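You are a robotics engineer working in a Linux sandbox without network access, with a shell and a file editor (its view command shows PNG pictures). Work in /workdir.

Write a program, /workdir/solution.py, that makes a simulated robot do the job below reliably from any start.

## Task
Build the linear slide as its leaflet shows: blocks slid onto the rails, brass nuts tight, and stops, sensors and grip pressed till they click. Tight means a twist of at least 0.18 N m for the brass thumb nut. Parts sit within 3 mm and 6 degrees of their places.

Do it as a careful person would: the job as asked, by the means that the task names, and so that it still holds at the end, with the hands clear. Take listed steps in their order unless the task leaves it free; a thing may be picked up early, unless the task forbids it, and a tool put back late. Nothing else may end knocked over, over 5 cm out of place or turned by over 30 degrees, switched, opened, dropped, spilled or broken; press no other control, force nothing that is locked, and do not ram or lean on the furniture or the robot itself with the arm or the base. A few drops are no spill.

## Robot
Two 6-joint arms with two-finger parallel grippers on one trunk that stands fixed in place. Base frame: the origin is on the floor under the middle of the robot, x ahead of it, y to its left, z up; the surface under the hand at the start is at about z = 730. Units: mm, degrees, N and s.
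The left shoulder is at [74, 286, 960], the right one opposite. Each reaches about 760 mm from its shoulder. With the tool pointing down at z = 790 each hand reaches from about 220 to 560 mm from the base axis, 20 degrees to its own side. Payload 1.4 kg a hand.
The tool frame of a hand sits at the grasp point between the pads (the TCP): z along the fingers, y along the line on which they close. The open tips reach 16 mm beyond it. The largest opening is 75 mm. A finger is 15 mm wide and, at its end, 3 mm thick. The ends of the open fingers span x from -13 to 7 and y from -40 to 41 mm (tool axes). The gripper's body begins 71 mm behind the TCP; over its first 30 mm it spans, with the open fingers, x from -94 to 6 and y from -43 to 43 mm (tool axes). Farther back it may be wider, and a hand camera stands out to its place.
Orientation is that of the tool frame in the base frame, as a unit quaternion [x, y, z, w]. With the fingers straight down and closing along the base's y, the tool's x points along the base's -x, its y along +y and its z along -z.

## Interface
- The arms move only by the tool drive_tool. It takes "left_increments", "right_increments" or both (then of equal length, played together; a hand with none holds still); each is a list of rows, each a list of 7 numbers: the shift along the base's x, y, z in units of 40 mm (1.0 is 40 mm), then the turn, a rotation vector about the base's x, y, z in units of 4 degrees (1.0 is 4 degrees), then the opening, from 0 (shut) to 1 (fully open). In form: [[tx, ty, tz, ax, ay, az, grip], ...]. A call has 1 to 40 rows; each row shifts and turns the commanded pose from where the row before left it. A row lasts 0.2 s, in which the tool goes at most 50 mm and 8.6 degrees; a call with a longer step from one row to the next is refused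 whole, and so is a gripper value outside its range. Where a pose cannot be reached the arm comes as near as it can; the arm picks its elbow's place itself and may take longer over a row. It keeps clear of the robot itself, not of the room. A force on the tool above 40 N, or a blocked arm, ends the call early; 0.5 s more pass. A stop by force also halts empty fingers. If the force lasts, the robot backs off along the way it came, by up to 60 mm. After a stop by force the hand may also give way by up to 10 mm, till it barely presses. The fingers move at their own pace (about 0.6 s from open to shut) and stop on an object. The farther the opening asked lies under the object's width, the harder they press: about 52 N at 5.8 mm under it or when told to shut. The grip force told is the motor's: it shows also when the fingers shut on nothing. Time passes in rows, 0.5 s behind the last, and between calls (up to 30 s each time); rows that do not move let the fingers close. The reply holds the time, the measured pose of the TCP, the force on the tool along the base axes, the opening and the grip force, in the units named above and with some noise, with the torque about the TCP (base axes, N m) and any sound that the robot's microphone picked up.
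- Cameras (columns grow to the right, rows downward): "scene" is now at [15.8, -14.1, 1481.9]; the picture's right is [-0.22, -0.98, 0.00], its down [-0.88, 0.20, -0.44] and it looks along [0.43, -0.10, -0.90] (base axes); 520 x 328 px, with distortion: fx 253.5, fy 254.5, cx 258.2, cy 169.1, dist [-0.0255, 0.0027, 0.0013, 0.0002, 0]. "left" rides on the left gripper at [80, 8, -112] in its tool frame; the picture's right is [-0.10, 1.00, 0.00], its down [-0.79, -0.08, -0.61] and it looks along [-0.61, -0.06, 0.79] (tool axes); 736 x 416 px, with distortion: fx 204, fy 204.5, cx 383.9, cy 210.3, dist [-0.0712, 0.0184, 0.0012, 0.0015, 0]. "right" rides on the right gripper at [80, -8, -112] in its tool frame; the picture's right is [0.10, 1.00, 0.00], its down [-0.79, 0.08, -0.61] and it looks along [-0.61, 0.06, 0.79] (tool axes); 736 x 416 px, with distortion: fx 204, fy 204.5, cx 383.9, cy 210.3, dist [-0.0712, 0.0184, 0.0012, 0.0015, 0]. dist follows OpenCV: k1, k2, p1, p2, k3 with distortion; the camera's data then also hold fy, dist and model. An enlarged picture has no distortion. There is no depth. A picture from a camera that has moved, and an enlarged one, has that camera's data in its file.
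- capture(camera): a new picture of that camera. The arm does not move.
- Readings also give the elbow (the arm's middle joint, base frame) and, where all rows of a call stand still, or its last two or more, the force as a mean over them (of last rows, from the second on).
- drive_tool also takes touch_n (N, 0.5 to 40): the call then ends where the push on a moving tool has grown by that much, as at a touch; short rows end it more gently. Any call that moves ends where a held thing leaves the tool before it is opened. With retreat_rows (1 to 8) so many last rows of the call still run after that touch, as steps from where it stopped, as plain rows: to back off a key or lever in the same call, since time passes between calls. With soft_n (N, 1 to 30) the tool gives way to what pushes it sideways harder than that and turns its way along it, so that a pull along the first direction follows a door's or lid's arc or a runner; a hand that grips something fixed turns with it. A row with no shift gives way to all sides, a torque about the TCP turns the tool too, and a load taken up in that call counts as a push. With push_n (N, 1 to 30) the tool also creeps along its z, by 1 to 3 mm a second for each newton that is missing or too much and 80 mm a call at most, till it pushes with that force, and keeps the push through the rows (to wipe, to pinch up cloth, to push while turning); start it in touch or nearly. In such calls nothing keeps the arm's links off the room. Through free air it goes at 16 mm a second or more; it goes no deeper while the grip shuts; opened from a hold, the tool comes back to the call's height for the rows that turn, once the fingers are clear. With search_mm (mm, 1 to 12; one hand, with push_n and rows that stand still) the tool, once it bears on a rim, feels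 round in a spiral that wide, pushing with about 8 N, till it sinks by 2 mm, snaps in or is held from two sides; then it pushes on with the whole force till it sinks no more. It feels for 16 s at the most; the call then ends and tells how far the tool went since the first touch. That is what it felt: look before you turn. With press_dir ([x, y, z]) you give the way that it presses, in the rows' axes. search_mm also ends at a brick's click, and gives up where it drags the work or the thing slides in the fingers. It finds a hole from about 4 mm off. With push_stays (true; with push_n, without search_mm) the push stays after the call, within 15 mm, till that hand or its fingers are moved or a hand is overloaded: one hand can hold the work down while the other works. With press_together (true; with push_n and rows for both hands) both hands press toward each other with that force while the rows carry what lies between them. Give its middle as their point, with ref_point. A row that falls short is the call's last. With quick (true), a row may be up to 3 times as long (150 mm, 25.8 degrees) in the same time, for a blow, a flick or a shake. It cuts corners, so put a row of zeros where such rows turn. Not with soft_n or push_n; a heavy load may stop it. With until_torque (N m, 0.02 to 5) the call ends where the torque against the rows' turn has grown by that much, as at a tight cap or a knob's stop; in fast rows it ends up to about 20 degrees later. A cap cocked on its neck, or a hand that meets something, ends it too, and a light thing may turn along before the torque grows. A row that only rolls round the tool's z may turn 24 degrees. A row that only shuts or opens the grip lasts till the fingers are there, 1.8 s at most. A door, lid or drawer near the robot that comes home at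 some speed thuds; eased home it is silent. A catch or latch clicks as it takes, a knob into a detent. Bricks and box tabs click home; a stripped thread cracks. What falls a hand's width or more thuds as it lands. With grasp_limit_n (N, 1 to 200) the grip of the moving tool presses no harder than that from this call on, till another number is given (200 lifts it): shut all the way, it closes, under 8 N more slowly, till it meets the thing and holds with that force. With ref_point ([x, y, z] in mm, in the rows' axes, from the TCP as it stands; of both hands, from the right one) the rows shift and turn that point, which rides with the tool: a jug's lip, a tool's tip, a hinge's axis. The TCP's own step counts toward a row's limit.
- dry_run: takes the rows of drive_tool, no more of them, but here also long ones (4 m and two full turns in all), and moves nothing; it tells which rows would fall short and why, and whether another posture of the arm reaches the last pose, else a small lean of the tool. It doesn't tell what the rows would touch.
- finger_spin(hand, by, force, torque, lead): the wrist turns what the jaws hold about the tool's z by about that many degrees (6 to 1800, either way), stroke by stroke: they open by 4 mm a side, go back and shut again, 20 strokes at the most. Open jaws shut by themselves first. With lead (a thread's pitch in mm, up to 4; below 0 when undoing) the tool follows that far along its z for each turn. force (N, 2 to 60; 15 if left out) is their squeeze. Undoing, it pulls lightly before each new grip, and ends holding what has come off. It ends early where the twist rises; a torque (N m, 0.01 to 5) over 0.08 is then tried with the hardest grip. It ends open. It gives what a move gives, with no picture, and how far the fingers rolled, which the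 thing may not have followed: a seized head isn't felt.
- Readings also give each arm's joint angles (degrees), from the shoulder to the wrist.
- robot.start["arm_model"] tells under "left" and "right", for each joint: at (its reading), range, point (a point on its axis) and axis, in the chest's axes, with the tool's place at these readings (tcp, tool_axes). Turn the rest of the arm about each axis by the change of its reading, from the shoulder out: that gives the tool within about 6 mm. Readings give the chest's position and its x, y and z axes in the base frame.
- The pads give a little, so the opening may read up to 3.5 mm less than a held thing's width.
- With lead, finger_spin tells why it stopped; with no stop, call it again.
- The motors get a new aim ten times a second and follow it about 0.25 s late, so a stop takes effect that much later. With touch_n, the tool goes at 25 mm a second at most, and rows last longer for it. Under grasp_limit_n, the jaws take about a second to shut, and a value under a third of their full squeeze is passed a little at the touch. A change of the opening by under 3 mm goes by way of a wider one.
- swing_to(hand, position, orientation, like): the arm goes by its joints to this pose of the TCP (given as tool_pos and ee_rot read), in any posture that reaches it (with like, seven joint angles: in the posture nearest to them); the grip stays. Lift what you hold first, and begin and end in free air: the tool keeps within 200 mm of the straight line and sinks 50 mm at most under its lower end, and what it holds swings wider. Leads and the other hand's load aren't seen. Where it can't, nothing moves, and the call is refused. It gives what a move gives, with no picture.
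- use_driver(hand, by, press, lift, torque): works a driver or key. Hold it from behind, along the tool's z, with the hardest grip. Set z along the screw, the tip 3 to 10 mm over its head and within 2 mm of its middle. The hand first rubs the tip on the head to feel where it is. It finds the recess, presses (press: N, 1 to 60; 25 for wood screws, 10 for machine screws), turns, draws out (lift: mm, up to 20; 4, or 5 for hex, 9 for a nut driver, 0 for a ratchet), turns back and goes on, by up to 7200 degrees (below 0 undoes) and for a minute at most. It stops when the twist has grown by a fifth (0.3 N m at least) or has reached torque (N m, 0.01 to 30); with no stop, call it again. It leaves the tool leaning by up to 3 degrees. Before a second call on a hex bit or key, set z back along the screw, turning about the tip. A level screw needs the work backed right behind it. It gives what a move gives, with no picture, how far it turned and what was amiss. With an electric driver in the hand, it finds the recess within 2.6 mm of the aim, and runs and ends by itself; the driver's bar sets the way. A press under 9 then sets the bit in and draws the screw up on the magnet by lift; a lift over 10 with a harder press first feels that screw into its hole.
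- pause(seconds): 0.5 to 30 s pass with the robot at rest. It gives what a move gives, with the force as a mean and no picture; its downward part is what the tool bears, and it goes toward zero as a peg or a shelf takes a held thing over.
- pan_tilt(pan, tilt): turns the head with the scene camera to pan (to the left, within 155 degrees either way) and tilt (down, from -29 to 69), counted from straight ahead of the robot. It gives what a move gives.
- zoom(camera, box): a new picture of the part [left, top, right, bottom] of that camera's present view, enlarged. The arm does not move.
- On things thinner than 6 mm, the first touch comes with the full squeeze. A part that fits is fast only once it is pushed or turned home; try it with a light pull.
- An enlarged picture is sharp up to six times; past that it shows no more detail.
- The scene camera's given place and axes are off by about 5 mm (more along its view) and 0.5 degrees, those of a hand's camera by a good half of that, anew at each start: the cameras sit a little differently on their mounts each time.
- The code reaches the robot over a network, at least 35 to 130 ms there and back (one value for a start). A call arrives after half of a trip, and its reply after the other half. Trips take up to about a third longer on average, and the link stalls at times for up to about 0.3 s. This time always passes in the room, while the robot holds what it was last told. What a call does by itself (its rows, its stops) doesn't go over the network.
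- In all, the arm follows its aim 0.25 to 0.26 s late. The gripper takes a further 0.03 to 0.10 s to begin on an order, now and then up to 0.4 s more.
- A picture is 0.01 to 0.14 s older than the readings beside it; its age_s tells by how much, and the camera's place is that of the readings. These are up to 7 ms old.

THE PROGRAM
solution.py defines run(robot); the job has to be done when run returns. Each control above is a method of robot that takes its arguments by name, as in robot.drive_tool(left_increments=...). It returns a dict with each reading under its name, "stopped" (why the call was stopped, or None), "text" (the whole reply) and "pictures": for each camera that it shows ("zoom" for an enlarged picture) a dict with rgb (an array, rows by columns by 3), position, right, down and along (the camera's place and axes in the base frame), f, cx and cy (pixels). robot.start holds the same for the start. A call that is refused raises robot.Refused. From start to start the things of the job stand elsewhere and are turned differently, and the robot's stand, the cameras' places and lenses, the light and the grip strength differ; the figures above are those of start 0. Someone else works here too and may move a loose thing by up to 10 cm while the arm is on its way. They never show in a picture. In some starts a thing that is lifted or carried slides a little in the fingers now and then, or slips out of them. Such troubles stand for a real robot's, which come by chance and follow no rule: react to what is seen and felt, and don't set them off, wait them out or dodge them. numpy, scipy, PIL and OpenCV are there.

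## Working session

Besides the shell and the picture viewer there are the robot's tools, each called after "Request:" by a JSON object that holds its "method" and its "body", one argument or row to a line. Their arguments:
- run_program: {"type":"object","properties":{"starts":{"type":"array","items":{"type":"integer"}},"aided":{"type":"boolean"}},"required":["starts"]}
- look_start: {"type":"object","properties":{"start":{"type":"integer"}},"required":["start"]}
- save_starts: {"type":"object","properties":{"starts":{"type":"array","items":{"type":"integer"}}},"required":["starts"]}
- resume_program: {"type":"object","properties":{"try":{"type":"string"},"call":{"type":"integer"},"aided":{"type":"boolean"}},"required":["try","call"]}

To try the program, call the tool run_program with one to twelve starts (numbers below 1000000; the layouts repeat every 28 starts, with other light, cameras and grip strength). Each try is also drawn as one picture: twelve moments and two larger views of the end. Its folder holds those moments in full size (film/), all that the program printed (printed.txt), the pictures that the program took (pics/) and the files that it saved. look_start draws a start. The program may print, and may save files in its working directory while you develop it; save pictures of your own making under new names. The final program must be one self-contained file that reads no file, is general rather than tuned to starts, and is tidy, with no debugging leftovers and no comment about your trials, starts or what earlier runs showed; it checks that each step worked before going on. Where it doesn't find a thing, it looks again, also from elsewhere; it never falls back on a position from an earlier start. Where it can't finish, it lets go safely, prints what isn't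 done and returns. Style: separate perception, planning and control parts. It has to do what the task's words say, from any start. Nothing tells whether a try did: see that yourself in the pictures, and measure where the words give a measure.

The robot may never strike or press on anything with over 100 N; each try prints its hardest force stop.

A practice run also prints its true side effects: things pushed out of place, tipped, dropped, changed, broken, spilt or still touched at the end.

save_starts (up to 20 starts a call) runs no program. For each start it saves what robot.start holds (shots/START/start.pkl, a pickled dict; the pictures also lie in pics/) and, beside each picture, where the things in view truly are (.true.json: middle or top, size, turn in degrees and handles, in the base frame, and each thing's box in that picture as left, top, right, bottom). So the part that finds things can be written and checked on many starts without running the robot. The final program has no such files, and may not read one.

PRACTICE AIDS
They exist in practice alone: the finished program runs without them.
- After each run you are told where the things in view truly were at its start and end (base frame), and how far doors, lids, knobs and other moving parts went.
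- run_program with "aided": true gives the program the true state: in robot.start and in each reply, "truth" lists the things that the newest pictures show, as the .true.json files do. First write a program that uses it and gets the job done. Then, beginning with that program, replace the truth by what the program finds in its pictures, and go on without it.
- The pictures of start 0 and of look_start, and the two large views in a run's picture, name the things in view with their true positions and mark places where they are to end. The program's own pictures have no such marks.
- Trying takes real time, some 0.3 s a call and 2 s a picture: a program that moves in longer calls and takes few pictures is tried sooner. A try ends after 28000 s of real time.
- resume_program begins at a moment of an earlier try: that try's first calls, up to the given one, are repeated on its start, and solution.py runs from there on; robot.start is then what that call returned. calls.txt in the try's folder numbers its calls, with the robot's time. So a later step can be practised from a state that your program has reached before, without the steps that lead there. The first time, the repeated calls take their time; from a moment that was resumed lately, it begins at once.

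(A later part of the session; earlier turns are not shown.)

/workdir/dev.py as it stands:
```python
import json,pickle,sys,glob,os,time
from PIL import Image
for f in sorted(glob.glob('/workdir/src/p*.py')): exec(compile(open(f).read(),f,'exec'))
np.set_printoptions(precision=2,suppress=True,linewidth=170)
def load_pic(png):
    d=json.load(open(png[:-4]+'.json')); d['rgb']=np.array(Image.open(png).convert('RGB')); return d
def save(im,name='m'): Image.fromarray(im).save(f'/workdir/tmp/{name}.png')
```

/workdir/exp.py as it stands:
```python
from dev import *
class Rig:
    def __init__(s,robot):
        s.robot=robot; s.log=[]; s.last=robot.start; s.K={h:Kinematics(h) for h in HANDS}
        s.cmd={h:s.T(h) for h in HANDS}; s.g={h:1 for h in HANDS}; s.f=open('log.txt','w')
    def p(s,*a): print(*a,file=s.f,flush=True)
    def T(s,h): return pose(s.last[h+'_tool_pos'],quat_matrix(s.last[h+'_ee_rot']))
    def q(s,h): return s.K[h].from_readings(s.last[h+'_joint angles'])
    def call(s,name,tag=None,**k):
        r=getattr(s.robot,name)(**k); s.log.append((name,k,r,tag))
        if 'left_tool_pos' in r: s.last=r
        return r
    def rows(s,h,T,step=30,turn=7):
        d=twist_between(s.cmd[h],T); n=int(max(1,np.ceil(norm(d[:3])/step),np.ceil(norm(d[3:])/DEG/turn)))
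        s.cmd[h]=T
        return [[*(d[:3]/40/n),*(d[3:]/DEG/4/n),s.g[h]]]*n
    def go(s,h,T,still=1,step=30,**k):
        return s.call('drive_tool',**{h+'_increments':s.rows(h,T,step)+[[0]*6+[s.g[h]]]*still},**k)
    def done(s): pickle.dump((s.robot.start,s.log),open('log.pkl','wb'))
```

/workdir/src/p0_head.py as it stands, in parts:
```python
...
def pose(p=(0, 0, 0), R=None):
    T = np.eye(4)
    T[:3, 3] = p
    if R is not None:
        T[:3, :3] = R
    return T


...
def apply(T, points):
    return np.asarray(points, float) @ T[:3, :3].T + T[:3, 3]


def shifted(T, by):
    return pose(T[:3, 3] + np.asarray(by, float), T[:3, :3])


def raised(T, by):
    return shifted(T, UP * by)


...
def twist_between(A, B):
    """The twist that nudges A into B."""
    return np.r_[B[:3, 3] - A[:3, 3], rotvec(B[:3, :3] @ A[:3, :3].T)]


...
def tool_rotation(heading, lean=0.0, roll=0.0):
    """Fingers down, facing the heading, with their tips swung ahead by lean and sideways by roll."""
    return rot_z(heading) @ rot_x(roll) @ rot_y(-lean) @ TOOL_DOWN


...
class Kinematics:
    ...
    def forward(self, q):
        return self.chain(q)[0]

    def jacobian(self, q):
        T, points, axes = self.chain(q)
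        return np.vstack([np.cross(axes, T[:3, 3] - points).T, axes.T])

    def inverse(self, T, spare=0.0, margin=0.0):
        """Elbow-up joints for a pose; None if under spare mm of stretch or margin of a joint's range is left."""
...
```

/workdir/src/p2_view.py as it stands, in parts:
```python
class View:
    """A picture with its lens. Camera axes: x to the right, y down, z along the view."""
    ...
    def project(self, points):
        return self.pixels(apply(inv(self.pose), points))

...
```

```bash
cd /workdir; python3 -c "
import json,pickle,math
for s in range(14,28):
    seen={}
    for c in ['scene','left','right']:
        for t in json.load(open(f'shots/{s}/pics/000_{c}.true.json'))['things']:
            seen[(t['name'],tuple(t['centre']))]=t
    d={}
    for (n,c),t in sorted(seen.items()):
        n=n.split()[-1]
        d.setdefault(n,[]).append('(%d,%d%s%s)'%(*c[:2],'' if n in('nut','stop','block') else '|%d'%t['yaw'],'' if not t['tilt'] else ' z%d t%d'%(c[2],t['tilt'])))
    print(s,'; '.join(n+' '+''.join(v) for n,v in d.items()))
"
cat > solution.py <<'EOF'
import sys; sys.path.insert(0,'/workdir')
from exp import *
def run(robot):
    g=Rig(robot)
    bed=robot.start['truth'][0]['centre']
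    if bed[0]<500:
        g.go('left',pose([230,330,950],tool_rotation(-0.5)))
        g.go('right',pose([330,-80,900],tool_rotation(0)))
        g.call('pan_tilt',pan=0,tilt=60)
        for w in (1,0.6,0.3,0):
            g.g['right']=w; g.go('right',g.cmd['right'],still=3); g.call('zoom','own',camera='right',box=[290,160,480,267])
        g.go('right',pose([330,-120,1000],tool_rotation(0,0,1.15)))
        v=View(g.call('capture',camera='scene')['pictures']['scene'])
        for p,hw in(((-20,0,-25),45),((-20,0,-120),120)):
            c=v.project(apply(g.T('right'),p)); g.call('zoom','side',camera='scene',box=[int(c[0]-hw),int(c[1]-hw*.63),int(c[0]+hw),int(c[1]+hw*.63)])
        g.g['right']=1
        g.go('right',pose([480,-300,1050],tool_rotation(0,1.57+0.5)))
        for p,hw in(((-20,0,-25),45),((-20,0,-90),100)):
            c=v.project(apply(g.T('right'),p)); g.call('zoom','back',camera='scene',box=[int(c[0]-hw),int(c[1]-hw*.63),min(520,int(c[0]+hw)),int(c[1]+hw*.63)])
        g.go('right',pose([300,-300,850],tool_rotation(0)))
        for p,hd,ln in [((170,-300,745),0,0),((150,-300,745),0,0),((170,-300,745),0,-20),((200,-300,745),0,15),((230,-300,745),0,30),((170,-300,745),90,0),((170,-300,745),60,0),((170,0,745),70,0),((170,0,745),0,0),((170,0,745),90,0),((200,0,745),90,0),((170,-150,745),90,0),((170,-150,745),45,0),((280,-200,765),0,55)]:
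            d=twist_between(g.cmd['right'],pose(p,tool_rotation(hd*DEG,ln*DEG)))
            r=g.call('dry_run',right_increments=[[*(d[:3]/40),*(d[3:]/DEG/4),1]])
            g.p(p,hd,ln,g.K['right'].inverse(pose(p,tool_rotation(hd*DEG,ln*DEG))) is not None,{k:v for k,v in r.items() if k in('text',)})
    else:
        h='left';K=g.K[h];g.go('right',pose([200,-480,950],tool_rotation(-0.5)))
        g.g[h]=0.5
        T=pose([bed[0]+110,bed[1],748],tool_rotation(0,0.68))
        if K.inverse(T,3) is None: g.p('far')
        g.go(h,raised(T,80)); g.go(h,raised(T,20)); g.go(h,raised(T,-25),step=3,touch_n=5); g.cmd[h]=g.T(h)
        g.call('capture',camera=h)
        T0=raised(g.T(h),1); kp=np.array([80,80,80,10,10,10])*1000.
        for i in range(26):
            F=np.array([-min(4+1.5*i,26),0,0,0,0,0])
            T=T0.copy();T[0,3]=g.T(h)[0,3]-2; q=K.inverse(T)
            r=g.go(h,K.forward(q+K.jacobian(q).T@F/kp),still=0,step=15)
            c=g.call('capture',camera=h)
            g.p(F[0],r['left_tool_pos'],r['left_contact_force'],r['stopped'],c['truth'][0]['centre'],c['truth'][0]['yaw'],((K.inverse(g.cmd[h])-g.q(h))/DEG).round(1))
            if r['stopped'] or c['truth'][0]['centre'][0]<bed[0]-60: break
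        g.go(h,shifted(g.T(h),[10,0,0]));g.go(h,raised(g.T(h),60))
    g.done()
EOF
```

```text
14 nut (273,-297)(323,-330)(358,-212)(379,-280); stop (290,-173)(310,-245)(346,-82)(552,-195 z742 t90); block (500,-323)(574,-232)(603,-365); bed (505,28|-90); rail (286,11|-86)(388,47|-88); table (558,381|139); bar (353,391|-66)
15 nut (177,-289)(206,-366)(438,-274)(485,-247); stop (274,-195)(375,-239)(386,-411); block (209,-170)(245,-286)(416,-344)(572,-268); bed (405,-22|-90); rail (205,-10|-105)(285,-24|-88); table (518,279|-16); bar (366,243|-54)
16 nut (191,-275)(268,-171)(268,-121)(529,91); stop (176,-108)(474,-235)(540,-110); block (408,-202)(446,-305)(557,-382)(578,-292); bed (405,28|-90); rail (216,108|-85)(276,48|-92); table (456,373|118); bar (293,412|-1)
17 nut (288,-282)(333,-203)(352,-283)(731,-291); stop (298,-345)(367,-350)(750,-345); block (499,-366)(504,-256)(573,-335)(599,-268); bed (505,-22|-90); rail (286,-59|-80)(357,-28|-86); table (624,306|104); bar (397,198|16)
18 nut (329,-276)(339,-335)(356,-227)(625,-173); stop (279,-104)(306,-222)(363,94); block (500,-320)(508,-212)(565,-260)(577,-368); bed (505,28|-90); rail (281,73|-93)(374,-41|85); table (557,285|128); bar (385,282|-117)
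19 nut (296,-182)(320,-294)(371,-213)(380,-366); stop (497,-361)(629,-151)(659,-357); block (301,-396)(510,-254)(572,-333)(767,-321); bed (505,-22|-90); rail (336,3|-91)(390,-18|-90); table (563,236|-160); bar (378,288|-20)
20 nut (196,-26)(219,-177)(266,-277)(411,-118); stop (189,-132)(365,-201 z753 t5)(529,29); block (253,-74)(452,-257)(475,-181)(541,-269); bed (405,78|-90); rail (195,166|88)(286,105|-87); table (533,389|-30); bar (295,331|144)
21 nut (300,-49)(307,-170)(441,-210)(502,-234); stop (278,-253)(447,-158)(448,-275); block (239,-55)(293,-330)(516,-143)(599,-259); bed (455,78|-90); rail (252,155|-82)(319,184|93); table (560,400|-96); bar (455,416|-88)
22 nut (243,-176)(272,-96)(309,-42)(321,-209); stop (223,-240)(255,-46)(599,-213); block (442,-110)(521,-245)(530,-98)(665,-143); bed (455,128|-90); rail (258,127|-99)(327,134|-98); table (634,463|139); bar (261,456|-97)
23 nut (180,-233)(223,-300)(278,-366)(419,-376); stop (177,-184)(249,-293 z749 t180)(261,-244); block (400,-309)(469,-290)(482,-372)(555,-297); bed (405,-22|-90); rail (191,-48|-98)(273,-78|-94); table (480,324|-36); bar (292,381|-165)
24 nut (236,-95)(312,-194)(316,-104)(454,-203); stop (280,-148)(436,-157)(612,-177); block (488,-137)(504,-304)(515,-217)(669,-221); bed (455,78|-90); rail (247,109|103)(326,44|-94); table (475,396|-127); bar (294,309|56)
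25 nut (278,-40)(320,-228)(490,-94)(584,-215); stop (374,-175)(639,-29)(726,-85); block (347,-87)(500,-161)(589,-95)(598,-281); bed (505,128|-90); rail (268,141|-87)(378,127|-90); table (567,409|2); bar (444,383|-94)
26 nut (234,-333)(238,-138)(288,-302)(290,-253); stop (284,-227 z749 t180)(547,-285)(554,-213); block (445,-334)(521,-349)(600,-372)(621,-287); bed (488,-5|98); rail (281,-30|-90)(343,-13|-91); table (461,283|-16); bar (292,344|79)
27 nut (188,-159)(215,-100)(246,-203)(277,-11); stop (277,-59)(377,-161)(429,-100); block (460,-172)(493,-91)(555,-226)(614,-150); bed (405,128|-90); rail (200,101|-96)(266,131|-90); table (569,463|43); bar (275,368|-79)
```

Request:
{"method": "run_program", "body": {
  "starts": [0,12],
  "aided": true
}}

```text
start 0: the program ran to its end; ended at 28 s after 33 calls; force stops 0; side effects: none; picture: runs/010_start0/film.png
truly, at the start (base frame, mm): slide bed middle [405.0, -22.0, 742.0], turned -90.0 degrees; slide rail middle [267.0, 9.0, 737.0], turned -92.0 degrees; slide rail middle [206.0, 18.0, 737.0], turned 88.0 degrees; runner block middle [544.0, -361.0, 751.0], turned -56.0 degrees; runner block middle [275.0, -369.0, 751.0], turned -86.0 degrees; runner block middle [516.0, -262.0, 751.0], turned -65.0 degrees; runner block middle [211.0, -414.0, 751.0], turned -8.0 degrees; slide table middle [407.0, 314.0, 748.0], turned 89.0 degrees; white scale bar middle [315.0, 252.0, 737.0], turned 82.0 degrees; brass thumb nut middle [186.0, -352.0, 737.0], turned 160.0 degrees; red end stop middle [205.0, -253.0, 742.0], turned -63.0 degrees; brass thumb nut middle [205.0, -158.0, 737.0], turned 125.0 degrees; red end stop middle [390.0, -335.0, 749.0], turned -37.0 degrees; brass thumb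 nut middle [219.0, -223.0, 737.0], turned 167.0 degrees; red end stop middle [207.0, -311.0, 749.0], turned -73.0 degrees; brass thumb nut middle [449.0, -298.0, 737.0], turned 144.0 degrees
truly, at the end (base frame, mm): slide bed middle [405.0, -22.0, 742.0], turned -90.0 degrees; slide rail middle [267.0, 9.0, 737.0], turned -92.0 degrees; slide rail middle [206.0, 18.0, 737.0], turned 88.0 degrees; runner block middle [544.0, -361.0, 751.0], turned -56.0 degrees; runner block middle [275.0, -369.0, 751.0], turned -86.0 degrees; runner block middle [516.0, -262.0, 751.0], turned -65.0 degrees; runner block middle [211.0, -414.0, 751.0], turned -8.0 degrees; slide table middle [407.0, 314.0, 748.0], turned 89.0 degrees; white scale bar middle [315.0, 252.0, 737.0], turned 82.0 degrees; brass thumb nut middle [186.0, -352.0, 737.0], turned 160.0 degrees; red end stop middle [205.0, -253.0, 742.0], turned -63.0 degrees; brass thumb nut middle [205.0, -158.0, 737.0], turned 125.0 degrees; red end stop middle [390.0, -335.0, 749.0], turned -37.0 degrees; brass thumb nut middle [219.0, -223.0, 737.0], turned 167.0 degrees; red end stop middle [207.0, -311.0, 749.0], turned -73.0 degrees; brass thumb nut middle [449.0, -298.0, 737.0], turned 144.0 degrees

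start 12: the program ran to its end; ended at 27 s after 25 calls; force stops 0; side effects: none; picture: runs/010_start12/film.png
truly, at the start (base frame, mm): slide bed middle [505.0, 128.0, 742.0], turned -90.0 degrees; slide rail middle [377.0, 194.0, 737.0], turned -94.0 degrees; slide rail middle [319.0, 188.0, 737.0], turned -93.0 degrees; runner block middle [628.0, -93.0, 751.0], turned 83.0 degrees; runner block middle [678.0, -210.0, 751.0], turned -74.0 degrees; runner block middle [540.0, -112.0, 751.0], turned 62.0 degrees; runner block middle [509.0, -212.0, 751.0], turned -96.0 degrees; slide table middle [524.0, 402.0, 748.0], turned 1.0 degrees; white scale bar middle [422.0, 507.0, 737.0], turned -15.0 degrees; brass thumb nut middle [347.0, -126.0, 737.0], turned -37.0 degrees; red end stop middle [628.0, 110.0, 749.0], turned 38.0 degrees; brass thumb nut middle [302.0, -175.0, 737.0], turned -164.0 degrees; red end stop middle [361.0, -68.0, 749.0], turned 37.0 degrees; brass thumb nut middle [333.0, 5.0, 737.0], turned 25.0 degrees; red end stop middle [585.0, -246.0, 749.0], turned -116.0 degrees; brass thumb nut middle [283.0, -119.0, 737.0], turned -41.0 degrees
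truly, at the end (base frame, mm): slide bed middle [504.0, 128.0, 742.0], turned -90.0 degrees; slide rail middle [377.0, 194.0, 737.0], turned -94.0 degrees; slide rail middle [319.0, 188.0, 737.0], turned -93.0 degrees; runner block middle [628.0, -93.0, 751.0], turned 83.0 degrees; runner block middle [678.0, -210.0, 751.0], turned -74.0 degrees; runner block middle [540.0, -112.0, 751.0], turned 62.0 degrees; runner block middle [509.0, -212.0, 751.0], turned -96.0 degrees; slide table middle [524.0, 402.0, 748.0], turned 1.0 degrees; white scale bar middle [422.0, 507.0, 737.0], turned -15.0 degrees; brass thumb nut middle [347.0, -126.0, 737.0], turned -37.0 degrees; red end stop middle [605.0, 130.0, 742.0], turned 44.0 degrees; brass thumb nut middle [302.0, -175.0, 737.0], turned -164.0 degrees; red end stop middle [361.0, -68.0, 749.0], turned 37.0 degrees; brass thumb nut middle [333.0, 5.0, 737.0], turned 25.0 degrees; red end stop middle [585.0, -246.0, 749.0], turned -116.0 degrees; brass thumb nut middle [283.0, -119.0, 737.0], turned -41.0 degrees
```

```bash
cd /workdir; ls -d runs/01*; cat runs/010_start*/log.txt | cut -c1-330
```

```text
runs/010_start0
runs/010_start12
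(170, -300, 745) 0 0 True {'text': "right hand would fall short: row 1 (row 1: the arm would meet the robot's body; short by 30.0 mm and 0.0 degrees; no clear posture reaches the last pose from here; it does with the tool turned by [2.0, 15.0, 1.0] degrees about the base axes)"}
(150, -300, 745) 0 0 True {'text': "right hand would fall short: row 1 (row 1: the arm would meet the robot's body; short by 48.0 mm and 0.0 degrees; no clear posture reaches the last pose from here; it does with the tool turned by [4.0, 30.0, 2.0] degrees about the base axes)"}
(170, -300, 745) 0 -20 True {'text': 'every row is in reach'}
(200, -300, 745) 0 15 True {'text': "right hand would fall short: row 1 (row 1: the arm would meet the robot's body; short by 32.0 mm and 3.0 degrees; no clear posture reaches the last pose from here; it does with the tool turned by [2.0, 15.0, 1.0] degrees about the base axes)"}
(230, -300, 745) 0 30 False {'text': "right hand would fall short: row 1 (row 1: the arm would meet the robot's body; short by 38.0 mm and 10.0 degrees; no clear posture reaches the last pose from here)"}
(170, -300, 745) 90 0 True {'text': "right hand would fall short: row 1 (row 1: the arm would meet the robot's body; short by 65.0 mm and 35.0 degrees; no clear posture reaches the last pose from here)"}
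(170, -300, 745) 60 0 True {'text': "right hand would fall short: row 1 (row 1: the arm would meet the robot's body; short by 51.0 mm and 18.0 degrees; no clear posture reaches the last pose from here)"}
(170, 0, 745) 70 0 True {'text': "right hand would fall short: row 1 (row 1: the arm would meet the robot's body; short by 115.0 mm and 24.0 degrees; no clear posture reaches the last pose from here)"}
(170, 0, 745) 0 0 True {'text': "right hand would fall short: row 1 (row 1: the arm would meet the robot's body; short by 39.0 mm and 0.0 degrees; no clear posture reaches the last pose from here; it does with the tool turned by [2.0, 15.0, 1.0] degrees about the base axes)"}
(170, 0, 745) 90 0 True {'text': "right hand would fall short: row 1 (row 1: the arm would meet the robot's body; short by 134.0 mm and 35.0 degrees; no clear posture reaches the last pose from here)"}
(200, 0, 745) 90 0 True {'text': "right hand would fall short: row 1 (row 1: the arm would meet the robot's body; short by 92.0 mm and 25.0 degrees; no clear posture reaches the last pose from here)"}
(170, -150, 745) 90 0 True {'text': "right hand would fall short: row 1 (row 1: the arm would meet the robot's body; short by 88.0 mm and 35.0 degrees; no clear posture reaches the last pose from here)"}
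(170, -150, 745) 45 0 True {'text': "right hand would fall short: row 1 (row 1: the arm would meet the robot's body; short by 56.0 mm and 12.0 degrees; no clear posture reaches the last pose from here)"}
(280, -200, 765) 0 55 False {'text': "right hand would fall short: row 1 (row 1: the arm would meet the robot's body; short by 53.0 mm and 22.0 degrees; no clear posture reaches the last pose from here)"}
-4.0 [626.2, 111.2, 764.9] [6.6, -1.2, 2.7] None [505.0, 128.0, 742.0] -90.0 [-0.3 -0.1  1.9  4.1 -0.8  0. ]
-5.5 [625.4, 110.5, 764.7] [6.2, -1.3, 2.2] None [505.0, 128.0, 742.0] -90.0 [-0.4  0.   2.1  6.1 -1.  -0. ]
-7.0 [623.2, 110.4, 763.9] [8.2, -1.4, 2.1] None [505.0, 128.0, 742.0] -90.0 [-0.6  0.3  2.2  7.7 -1.3  0.1]
-8.5 [619.0, 110.1, 763.0] [7.0, -1.0, 2.7] None [505.0, 128.0, 742.0] -90.0 [-0.8  0.4  2.6  8.8 -1.4  0.3]
-10.0 [611.6, 109.9, 762.1] [7.2, -0.7, 2.9] None [505.0, 128.0, 742.0] -90.0 [-0.9  0.8  2.7 10.  -1.5  0.4]
-11.5 [600.2, 110.0, 761.2] [7.4, -1.3, 2.7] None [505.0, 128.0, 742.0] -90.0 [-1.1  1.1  3.3 10.1 -1.8 -0.2]
-13.0 [591.9, 109.8, 761.0] [9.0, -0.8, 4.0] None [505.0, 128.0, 742.0] -90.0 [-1.3  1.1  3.8 12.7 -2.   0.3]
-14.5 [589.4, 109.1, 761.9] [16.5, -1.8, 2.1] None [505.0, 128.0, 742.0] -90.0 [-1.7  0.9  4.1 16.2 -2.7  0.1]
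-16.0 [592.1, 113.5, 766.4] [-0.7, 0.9, 0.1] stopped in row 1 (left hand): the arm was blocked (hand on something outside); the commanded pose is now the measured one [504.0, 128.0, 742.0] -90.0 [-2.3  1.5  4.3 18.9 -3.6  0.4]
```

```bash
cd /workdir; ls; ls src runs shots | head -100; wc -l src/* *.py; nproc; free -g
```

```text
__pycache__
a1.py
a2.py
a3.py
a4.py
a5.py
a6.py
a7.py
a8.py
dev.py
dims.py
exp.py
mos.py
pics
plot.py
runs
shots
solution.py
src
start0
tmp
runs:
002_start1
003_start0
004_start1
004_start2
004_start3
004_start4
004_start5
004_start6
005_start0
005_start8
006_start0
007_start0
007_start8
008_start0
008_start1
008_start8
010_start0
010_start12

shots:
0
1
10
11
12
13
14
15
16
17
18
19
2
20
21
22
23
24
25
26
27
3
4
5
6
7
8
9

src:
p0_head.py
p1_shapes.py
p2_view.py
  187 src/p0_head.py
  115 src/p1_shapes.py
  177 src/p2_view.py
   18 a1.py
    9 a2.py
    7 a3.py
   43 a4.py
   72 a5.py
   39 a6.py
   24 a7.py
   30 a8.py
    7 dev.py
   52 dims.py
   19 exp.py
   11 mos.py
   14 plot.py
   41 solution.py
  865 total
2
               total        used        free      shared  buff/cache   available
Mem:               3           0           3           0           0           3
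Swap:              0           0           0
```

```bash
cd /workdir; cat src/p0_head.py src/p1_shapes.py src/p2_view.py
```

```text
"""Builds the linear slide of the leaflet with two soft arms.

Parts of this file: geometry and kinematics, part models, perception, planning, control, and the job.
Lengths are in mm. Poses are 4x4 matrices. Angles are in radians unless a name says otherwise.
"""
import itertools
import math

import cv2
import numpy as np

cv2.setNumThreads(1)

DEG = math.pi / 180
HANDS = ("left", "right")
MAT_Z = 730.0
UP = np.array([0.0, 0.0, 1.0])


# ---------------------------------------------------------------------------------------------------
# Geometry and kinematics
# ---------------------------------------------------------------------------------------------------

def norm(v):
    return float(np.linalg.norm(v))


def unit(v):
    v = np.asarray(v, float)
    return v / (np.linalg.norm(v, axis=-1, keepdims=True) + 1e-12)


def wrap(angle, period=2 * math.pi):
    return (angle + period / 2) % period - period / 2


def rot(vector):
    return cv2.Rodrigues(np.asarray(vector, float).reshape(3, 1))[0]


def rotvec(R):
    return cv2.Rodrigues(np.ascontiguousarray(R[:3, :3]))[0].ravel()


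def rot_x(a):
    c, s = math.cos(a), math.sin(a)
    return np.array([[1, 0, 0], [0, c, -s], [0, s, c]])


def rot_y(a):
    c, s = math.cos(a), math.sin(a)
    return np.array([[c, 0, s], [0, 1, 0], [-s, 0, c]])


def rot_z(a):
    c, s = math.cos(a), math.sin(a)
    return np.array([[c, -s, 0], [s, c, 0], [0, 0, 1]])


def pose(p=(0, 0, 0), R=None):
    T = np.eye(4)
    T[:3, 3] = p
    if R is not None:
        T[:3, :3] = R
    return T


def flat_pose(x, y, z=0.0, yaw=0.0):
    return pose((x, y, z), rot_z(yaw))


def inv(T):
    return np.linalg.inv(T)


def apply(T, points):
    return np.asarray(points, float) @ T[:3, :3].T + T[:3, 3]


def shifted(T, by):
    return pose(T[:3, 3] + np.asarray(by, float), T[:3, :3])


def raised(T, by):
    return shifted(T, UP * by)


def turned(T, vector, about):
    """T turned by a rotation vector about a point."""
    R = rot(vector)
    return pose(about + R @ (T[:3, 3] - about), R @ T[:3, :3])


def nudged(T, twist):
    """T shifted by twist[:3] and turned about its own origin by twist[3:], both along the outer axes."""
    return pose(T[:3, 3] + twist[:3], rot(twist[3:]) @ T[:3, :3])


def twist_between(A, B):
    """The twist that nudges A into B."""
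    return np.r_[B[:3, 3] - A[:3, 3], rotvec(B[:3, :3] @ A[:3, :3].T)]


def yaw_of(T):
    return math.atan2(T[1, 0], T[0, 0])


def tilt_of(T):
    return math.acos(np.clip(T[2, 2], -1, 1))


def quat_matrix(q):
    x, y, z, w = unit(q)
    return np.array([[1 - 2 * (y * y + z * z), 2 * (x * y - z * w), 2 * (x * z + y * w)],
                     [2 * (x * y + z * w), 1 - 2 * (x * x + z * z), 2 * (y * z - x * w)],
                     [2 * (x * z - y * w), 2 * (y * z + x * w), 1 - 2 * (x * x + y * y)]])


TOOL_DOWN = np.diag([-1.0, 1.0, -1.0])


def tool_rotation(heading, lean=0.0, roll=0.0):
    """Fingers down, facing the heading, with their tips swung ahead by lean and sideways by roll."""
    return rot_z(heading) @ rot_x(roll) @ rot_y(-lean) @ TOOL_DOWN


def heading_of(T):
    return math.atan2(-T[0, 1], T[1, 1])


class Kinematics:
    """One arm. Its joints: swing, shoulder, elbow, wrist pitch, wrist yaw and roll."""

    SHOULDER, UPPER, FORE, WRIST = 20.0, 264.0, (245.0, 60.0), 74.0
    TCP = np.array([-44.0, 0.0, -166.3])

    def __init__(self, hand):
        side = 1 if hand == "left" else -1
        self.base = np.array([60.0, 300.0 * side, 960.0])
        self.sign = np.array([-side, 1, 1, 1, side, side])
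        ends = np.array([self.from_readings([-148, -88, 0, 2, -88, 2, -118]),
                         self.from_readings([173, 118, 0, 175, 88, 178, 118])])
        self.low, self.high = ends.min(0), ends.max(0)

    def from_readings(self, degrees):
        return (np.delete(np.asarray(degrees, float), 2) - [0, 0, 90, 90, 90, 0]) * self.sign * DEG

    def chain(self, q):
        """The tool's pose, and a point and the direction of each joint's axis."""
        R0 = rot_z(q[0])
        shoulder = self.base + R0[:, 0] * self.SHOULDER
        elbow = shoulder + R0 @ rot_y(q[1])[:, 2] * self.UPPER
        wrist = elbow + R0 @ rot_y(q[1] + q[2]) @ [self.FORE[0], 0, self.FORE[1]]
        R3 = R0 @ rot_y(q[1] + q[2] + q[3])
        centre = wrist - R3[:, 2] * self.WRIST
        R5 = R3 @ rot_x(q[4]) @ rot_z(q[5])
        points = np.array([self.base, shoulder, elbow, wrist, centre, centre])
        axes = np.array([UP, R0[:, 1], R0[:, 1], R0[:, 1], R3[:, 0], R5[:, 2]])
        return pose(centre + R5 @ self.TCP, R5 @ TOOL_DOWN), points, axes

    def forward(self, q):
        return self.chain(q)[0]

    def jacobian(self, q):
        T, points, axes = self.chain(q)
        return np.vstack([np.cross(axes, T[:3, 3] - points).T, axes.T])

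    def inverse(self, T, spare=0.0, margin=0.0):
        """Elbow-up joints for a pose; None if under spare mm of stretch or margin of a joint's range is left."""
        R5 = T[:3, :3] @ TOOL_DOWN
        centre = T[:3, 3] - R5 @ self.TCP - self.base
        swing = math.atan2(centre[1], centre[0])
        M = rot_z(-swing) @ R5
        yaw = math.asin(np.clip(-M[1, 2], -1, 1))
        pitch, roll = math.atan2(M[0, 2], M[2, 2]), math.atan2(M[1, 0], M[1, 1])
        r = math.hypot(centre[0], centre[1]) - self.SHOULDER + self.WRIST * math.sin(pitch)
        z = centre[2] + self.WRIST * math.cos(pitch)
        span, fore = math.hypot(r, z), math.hypot(*self.FORE)
        if not 60 < span < self.UPPER + fore - spare:
            return None
        bend = math.acos((span ** 2 - self.UPPER ** 2 - fore ** 2) / (2 * self.UPPER * fore))
        shoulder = math.atan2(r, z) - math.atan2(fore * math.sin(bend), self.UPPER + fore * math.cos(bend))
        elbow = bend - math.atan2(*self.FORE)
        q = np.array([swing, shoulder, elbow, pitch - shoulder - elbow, yaw, roll])
        if np.any(q < self.low + margin) or np.any(q > self.high - margin):
            return None
        return q


# ---------------------------------------------------------------------------------------------------
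# Part models
# ---------------------------------------------------------------------------------------------------

def rectangle(length, width, z, x=0.0, y=0.0):
    return np.array([[x + a * length / 2, y + b * width / 2, z] for a, b in ((-1, -1), (1, -1), (1, 1), (-1, 1))])


def circle(radius, z, x=0.0, y=0.0, count=16, phase=0.0):
    a = np.arange(count) * 2 * math.pi / count + phase
    return np.column_stack([x + radius * np.cos(a), y + radius * np.sin(a), np.full(count, float(z))])


class Shape:
    """Convex solids, which hide and block, and sampled edges, which are looked for in pictures.

    An edge sample holds a point, a tangent, the normals of its two faces, the length that it stands for,
    and how well it shows as an outline and as a crease.
    """

    def __init__(self):
        self.edges = np.zeros((0, 15))
        self.barrels = []
        self.solids = []
        self.corners = []

    def _edge(self, points, tangents, first, second, length, outline, crease):
        columns = [np.broadcast_to(c, (len(points), 3))
                   for c in (points, tangents, first, second, (length, outline, crease))]
        self.edges = np.vstack([self.edges, np.hstack(columns)])

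    def line(self, a, b, first=UP, second=UP, outline=1.0, crease=1.0):
        a, b = np.asarray(a, float), np.asarray(b, float)
        length = norm(b - a)
        count = int(length / (2.0 if length > 100 else 0.8))
        if count > 0 and max(outline, crease) > 0:
            t = (np.arange(count)[:, None] + 0.5) / count
            self._edge(a + t * (b - a), unit(b - a), first, second, length / count, outline, crease)
        return self

    def ring(self, radius, z, x=0.0, y=0.0, below=(0, 1), above=(0, 1), outline=1.0, crease=1.0):
        """A circular edge; its faces' normals are given as (outward, upward)."""
        count = max(16, int(radius * 8))
        out = circle(1, 0, count=count)
        self._edge(out * radius + (x, y, z), np.cross(UP, out), out * below[0] + UP * below[1],
                   out * above[0] + UP * above[1], 2 * math.pi * radius / count, outline, crease)
        return self

    def prism(self, low, high, foot=(0.3, 0.3), sides=(0.6, 0.2), top=(1.0, 0.8)):
        """The convex solid between two polygons, with weights (outline, crease) for its three kinds of edges."""
        corners = np.vstack([low, high])
        middle, after = corners.mean(0), np.roll(np.arange(len(low)), -1)
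        anchors = np.vstack([(low + high + low[after] + high[after]) / 4, low[:1], high[:1]])
        normals = unit(np.vstack([np.cross(high[after] - low, high - low[after]),
                                  [np.cross(p[1] - p[0], p[2] - p[0]) for p in (low, high)]]))
        normals *= np.sign(np.sum(normals * (anchors - middle), 1))[:, None]
        self.solids.append((normals, np.sum(normals * anchors, 1), middle,
                            np.linalg.norm(corners - middle, axis=1).max()))
        self.corners.append(corners)
        for i, j in enumerate(after):
            self.line(low[i], low[j], normals[i], normals[-2], *foot)
            self.line(high[i], high[j], normals[i], normals[-1], *top)
            self.line(low[j], high[j], normals[i], normals[j], *sides)
        return self

    def bulk(self, low, high):
        return self.prism(low, high, (0, 0), (0, 0), (0, 0))

    def lathe(self, profile, x=0.0, y=0.0, foot=(0.3, 0.3), outline=1.0, crease=0.5):
        """A round solid about an upright axis; the profile lists (radius, z) upwards."""
        normals = [(0, -1)] + [unit((b[1] - a[1], a[0] - b[0])) for a, b in zip(profile, profile[1:])] + [(0, 1)]
        for i, (radius, z) in enumerate(profile):
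            self.ring(radius, z, x, y, normals[i], normals[i + 1], *(foot if i == 0 else (outline, crease)))
        for a, b in zip(profile, profile[1:]):
            self.bulk(circle(*a, x, y, 12), circle(*b, x, y, 12))
            if a[0] == b[0]:
                self.barrels.append((x, y, a[0], a[1], b[1], outline))
        return self

    def seen_edges(self, eye):
        """Points, tangents, lengths and weights of the edges that face an eye in the shape's frame."""
        e = self.edges
        sight = unit(eye - e[:, :3])
        first, second = np.sum(sight * e[:, 6:9], 1), np.sum(sight * e[:, 9:12], 1)
        weight = np.where(np.minimum(first, second) > 0, e[:, 14], e[:, 13]) * (np.maximum(first, second) > 0.1)
        parts = [np.column_stack([e[:, :6], e[:, 12], weight])[weight > 0]]
        for x, y, radius, low, high, outline in self.barrels:
            distance = math.hypot(eye[0] - x, eye[1] - y)
            if distance > radius * 1.2:
                z = np.arange(low + 0.4, high, 0.8)
                for side in (-1, 1):
                    a = math.atan2(eye[1] - y, eye[0] - x) + side * math.acos(radius / distance)
                    rows = np.tile([x + radius * math.cos(a), y + radius * math.sin(a), 0, 0, 0, 1, 0.8, outline],
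                                   (len(z), 1))
                    rows[:, 2] = z
                    parts.append(rows)
        return np.vstack(parts)

    def hides(self, eye, points, grow):
        """Which sight lines from the eye to the points pass through the shape, grown by some mm."""
        hidden = np.zeros(len(points), bool)
        sight = points - eye
        length = np.linalg.norm(sight, axis=1) + 1e-9
        for normals, offsets, middle, radius in self.solids:
            along = np.clip(sight @ (middle - eye) / length, 0, length)
            near = np.flatnonzero(np.sum((eye + sight * (along / length)[:, None] - middle) ** 2, 1)
                                  < (radius + 2 * max(grow, 0)) ** 2)
            if len(near):
                rate = sight[near] @ normals.T
                t = (offsets + grow - normals @ eye) / np.where(np.abs(rate) < 1e-9, 1e-9, rate)
                enter, leave = np.where(rate < 0, t, 0).max(1), np.where(rate >= 0, t, 1).min(1)
                hidden[near] |= np.maximum(enter, 0) < np.minimum(leave, 1)
        return hidden


class View:
    """A picture with its lens. Camera axes: x to the right, y down, z along the view."""

    def __init__(self, picture):
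        self.rgb = np.ascontiguousarray(picture["rgb"], np.uint8)
        self.height, self.width = self.rgb.shape[:2]
        self.focal = np.array([picture["f"], picture.get("fy", picture["f"])], float)
        self.centre = np.array([picture["cx"], picture["cy"]], float)
        dist = picture.get("dist")
        self.dist = np.zeros(5) if dist is None else np.asarray(dist, float)
        u, _, vt = np.linalg.svd(np.column_stack([picture["right"], picture["down"], picture["along"]]))
        self.told = pose(picture["position"], u @ vt)
        self.pose = self.told.copy()
        self._slopes = {}

    def pixels(self, points):
        """Pixels of points given in the camera's frame."""
        xy = points[..., :2] / np.maximum(points[..., 2:], 1.0)
        if self.dist.any():
            k1, k2, p1, p2, k3 = self.dist
            x, y = xy[..., 0], xy[..., 1]
            r2 = np.minimum(x * x + y * y, 9.0)
            gain = 1 + r2 * (k1 + r2 * (k2 + r2 * k3))
            xy = np.stack([x * gain + 2 * p1 * x * y + p2 * (r2 + 2 * x * x),
                           y * gain + p1 * (r2 + 2 * y * y) + 2 * p2 * x * y], -1)
        return xy * self.focal + self.centre

    def project(self, points):
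        return self.pixels(apply(inv(self.pose), points))

    def rays(self, pixels):
        K = np.array([[self.focal[0], 0, self.centre[0]], [0, self.focal[1], self.centre[1]], [0, 0, 1]])
        stop = (cv2.TERM_CRITERIA_COUNT, 30, 0)
        xy = cv2.undistortPointsIter(np.asarray(pixels, float).reshape(-1, 1, 2), K, self.dist, None, None, stop)
        return np.c_[xy.reshape(-1, 2), np.ones(len(xy))] @ self.pose[:3, :3].T

    def on_level(self, pixels, z):
        rays, eye = self.rays(pixels), self.pose[:3, 3]
        return eye + rays * ((z - eye[2]) / rays[:, 2:])

    def inside(self, pixels, border=2):
        return ((pixels[..., 0] >= border) & (pixels[..., 0] <= self.width - 1 - border)
                & (pixels[..., 1] >= border) & (pixels[..., 1] <= self.height - 1 - border))

    def slopes(self, blur):
        """Gradients of the picture's three channels, scaled so that dark edges count too."""
        if blur not in self._slopes:
            image = cv2.GaussianBlur(self.rgb.astype(np.float32), (0, 0), blur)
            level = cv2.blur(image.mean(2), (9, 9))[..., None]
            image = cv2.transform(image, np.array([[0.33, 0.34, 0.33], [1, -1, 0], [0.4, 0.4, -0.8]], np.float32))
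            gain = (blur + 0.5) / 8 / np.sqrt((level + 25) / 125)
            self._slopes[blur] = (cv2.Sobel(image, -1, 1, 0) * gain, cv2.Sobel(image, -1, 0, 1) * gain)
        return self._slopes[blur]

    def contrast(self, pixels, normals, blur):
        """Strength of edges that run across the normals, at an array of pixels for each normal."""
        grid = pixels.astype(np.float32)
        gx, gy = (cv2.remap(g, grid, None, cv2.INTER_LINEAR) for g in self.slopes(blur))
        nx, ny = (normals[:, i, None, None].astype(np.float32) for i in (0, 1))
        across = np.sqrt(np.sum((gx * nx + gy * ny) ** 2, -1))
        lengthwise = np.sqrt(np.sum((gy * nx - gx * ny) ** 2, -1))
        return np.maximum(across - 0.7 * lengthwise, 0)


class Body:
    """A shape at a pose; its blur is how far its outline may be off when it hides other things."""

    def __init__(self, shape, at, blur=0.5):
        self.shape, self.pose, self.blur = shape, at, blur


def edge_samples(view, bodies, others=(), spacing=3.0):
    """Points, tangents and weights of the bodies' edges that the view should show."""
    rows = [np.zeros((0, 7))]
    eye = view.pose[:3, 3]
    owners = []
    for body in bodies:
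        e = body.shape.seen_edges(apply(inv(body.pose), eye))
        points, tangents = apply(body.pose, e[:, :3]), e[:, 3:6] @ body.pose[:3, :3].T
        pixels = view.project(points)
        span = np.linalg.norm(view.project(points + tangents * e[:, 6:7]) - pixels, axis=1)
        span = np.minimum(span, spacing) * (view.inside(pixels, 3) & ((points - eye) @ view.pose[:3, 2] > 15))
        keep = np.diff(np.floor(np.r_[0, np.cumsum(span)] / spacing + 1e-6)) > 0
        rows.append(np.column_stack([points, tangents, e[:, 7]])[keep])
        owners += [id(body)] * int(keep.sum())
    rows, owners = np.vstack(rows), np.array(owners)
    for body in itertools.chain(others, bodies):
        back = inv(body.pose)
        local, local_eye, own = apply(back, rows[:, :3]), apply(back, eye), owners == id(body)
        hidden = np.zeros(len(rows), bool)
        for chosen, grow in ((own, -0.2), (~own, body.blur)):
            if chosen.any():
                hidden[chosen] = body.shape.hides(local_eye, local[chosen], grow)
        rows, owners = rows[~hidden], owners[~hidden]
    return rows[:, :3], rows[:, 3:6], rows[:, 6]


def image_edges(view, points, tangents):
    pixels = view.project(points)
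    along = unit(view.project(points + 0.2 * tangents) - pixels)
    return pixels, np.column_stack([-along[:, 1], along[:, 0]])


def match_edges(view, pixels, normals, reach):
    """For each sample the offsets and the quality of up to three picture edges across it."""
    blur = 0.7 if reach < 9 else 1.3
    step = 0.5 if reach < 5 else 1.0
    steps = np.arange(-reach - step, reach + 1.01 * step, step)
    value = view.contrast(pixels[:, None] + normals[:, None] * steps[:, None], normals, blur)
    before, mid, after = value[:, :-2], value[:, 1:-1], value[:, 2:]
    peaks = np.where((mid > before) & (mid >= after), mid, 0)
    best = np.argsort(-peaks, 1)[:, :3]
    before, mid, after, peaks = (np.take_along_axis(a, best, 1) for a in (before, mid, after, peaks))
    offsets = steps[1:-1][best] + step * np.clip((after - before) / (2 * (2 * mid - before - after) + 1e-6), -1, 1)
    quality = np.clip((peaks - 1.2) / 4.0, 0, 1) * np.sqrt(peaks / (peaks[:, :1] + 1e-6))
    return offsets, quality


class Fit:
    """A rigid motion of bodies that lays their edges on those of the pictures."""

    def __init__(self, motion, support, count, spread):
        self.motion, self.support, self.count, self.spread = motion, support, count, spread


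def align(views, bodies, others, frame, slack, reaches=(8, 4, 2), first=None):
    """Fits bodies to views. slack: expected shift and turn along the axes of frame; reaches: search in pixels."""
    prior = np.diag(1 / np.maximum(np.asarray(slack, float), 1e-5) ** 2)
    motion = np.eye(4) if first is None else first
    back, info, support, count = inv(frame), prior, 0.0, 0.0
    samples = None
    for level, reach in enumerate(reaches):
        if samples is None or (level == len(reaches) - 1 and reaches[0] > 4):
            moved = [Body(b.shape, motion @ b.pose, b.blur) for b in bodies]
            home = back @ inv(motion)
            samples = [(apply(home, p), t @ home[:3, :3].T, w)
                       for p, t, w in (edge_samples(v, moved, others) for v in views)]
        placed = motion @ frame
        found = []
        for view, (local, tangents, weights) in zip(views, samples):
            if len(local):
                points = apply(placed, local)
                pixels, normals = image_edges(view, points, tangents @ placed[:3, :3].T)
                rate = np.column_stack([np.sum((view.project(points + 0.1 * axis) - pixels) * normals, 1) / 0.1
                                        for axis in placed[:3, :3].T])
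                found.append((np.hstack([rate, np.cross(local, rate)]), weights,
                              *match_edges(view, pixels, normals, reach)))
        if not found:
            break
        J, weights, offsets, quality = (np.concatenate(c) for c in zip(*found))
        so_far, step = twist_between(np.eye(4), back @ placed), np.zeros(6)
        for scale in np.geomspace(reach * 0.8, max(reach * 0.25, 0.7), 5):
            belief = quality / (1 + ((offsets - (J @ step)[:, None]) / scale) ** 2) ** 2
            pick = (np.arange(len(J)), belief.argmax(1))
            w = weights * belief[pick] * 0.25 / scale ** 2
            info = (J.T * w) @ J + prior
            step = np.linalg.solve(info, (J.T * w) @ offsets[pick] - prior @ so_far)
        motion = placed @ nudged(np.eye(4), step) @ back
        close = quality * (np.abs(offsets - (J @ step)[:, None]) < 1.3)
        count = float(weights.sum())
        support = float(weights @ np.minimum(2 * close.max(1), 1) / count)
    return Fit(motion, support, count, np.sqrt(np.diag(np.linalg.inv(info))))


def best_shift(view, bodies, others, reach):
    """The shift in pixels, up to reach, that brings the most model edges onto picture edges."""
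    points, tangents, weights = edge_samples(view, bodies, others, 5.0)
    if len(points) < 5:
        return np.zeros(2)
    chosen = slice(None, None, len(points) // 250 + 1)
    pixels, normals = image_edges(view, points[chosen], tangents[chosen])
    steps = np.linspace(-reach, reach, 2 * min(int(reach / 2), 14) + 1)
    shifts = np.stack(np.meshgrid(steps, steps), -1).reshape(-1, 2)
    score = weights[chosen] @ np.minimum(view.contrast(pixels[:, None] + shifts, normals, 2.2), 10)
    return shifts[np.argmax(score * (1 - 0.1 * np.sum(shifts ** 2, 1) / reach ** 2))]
```

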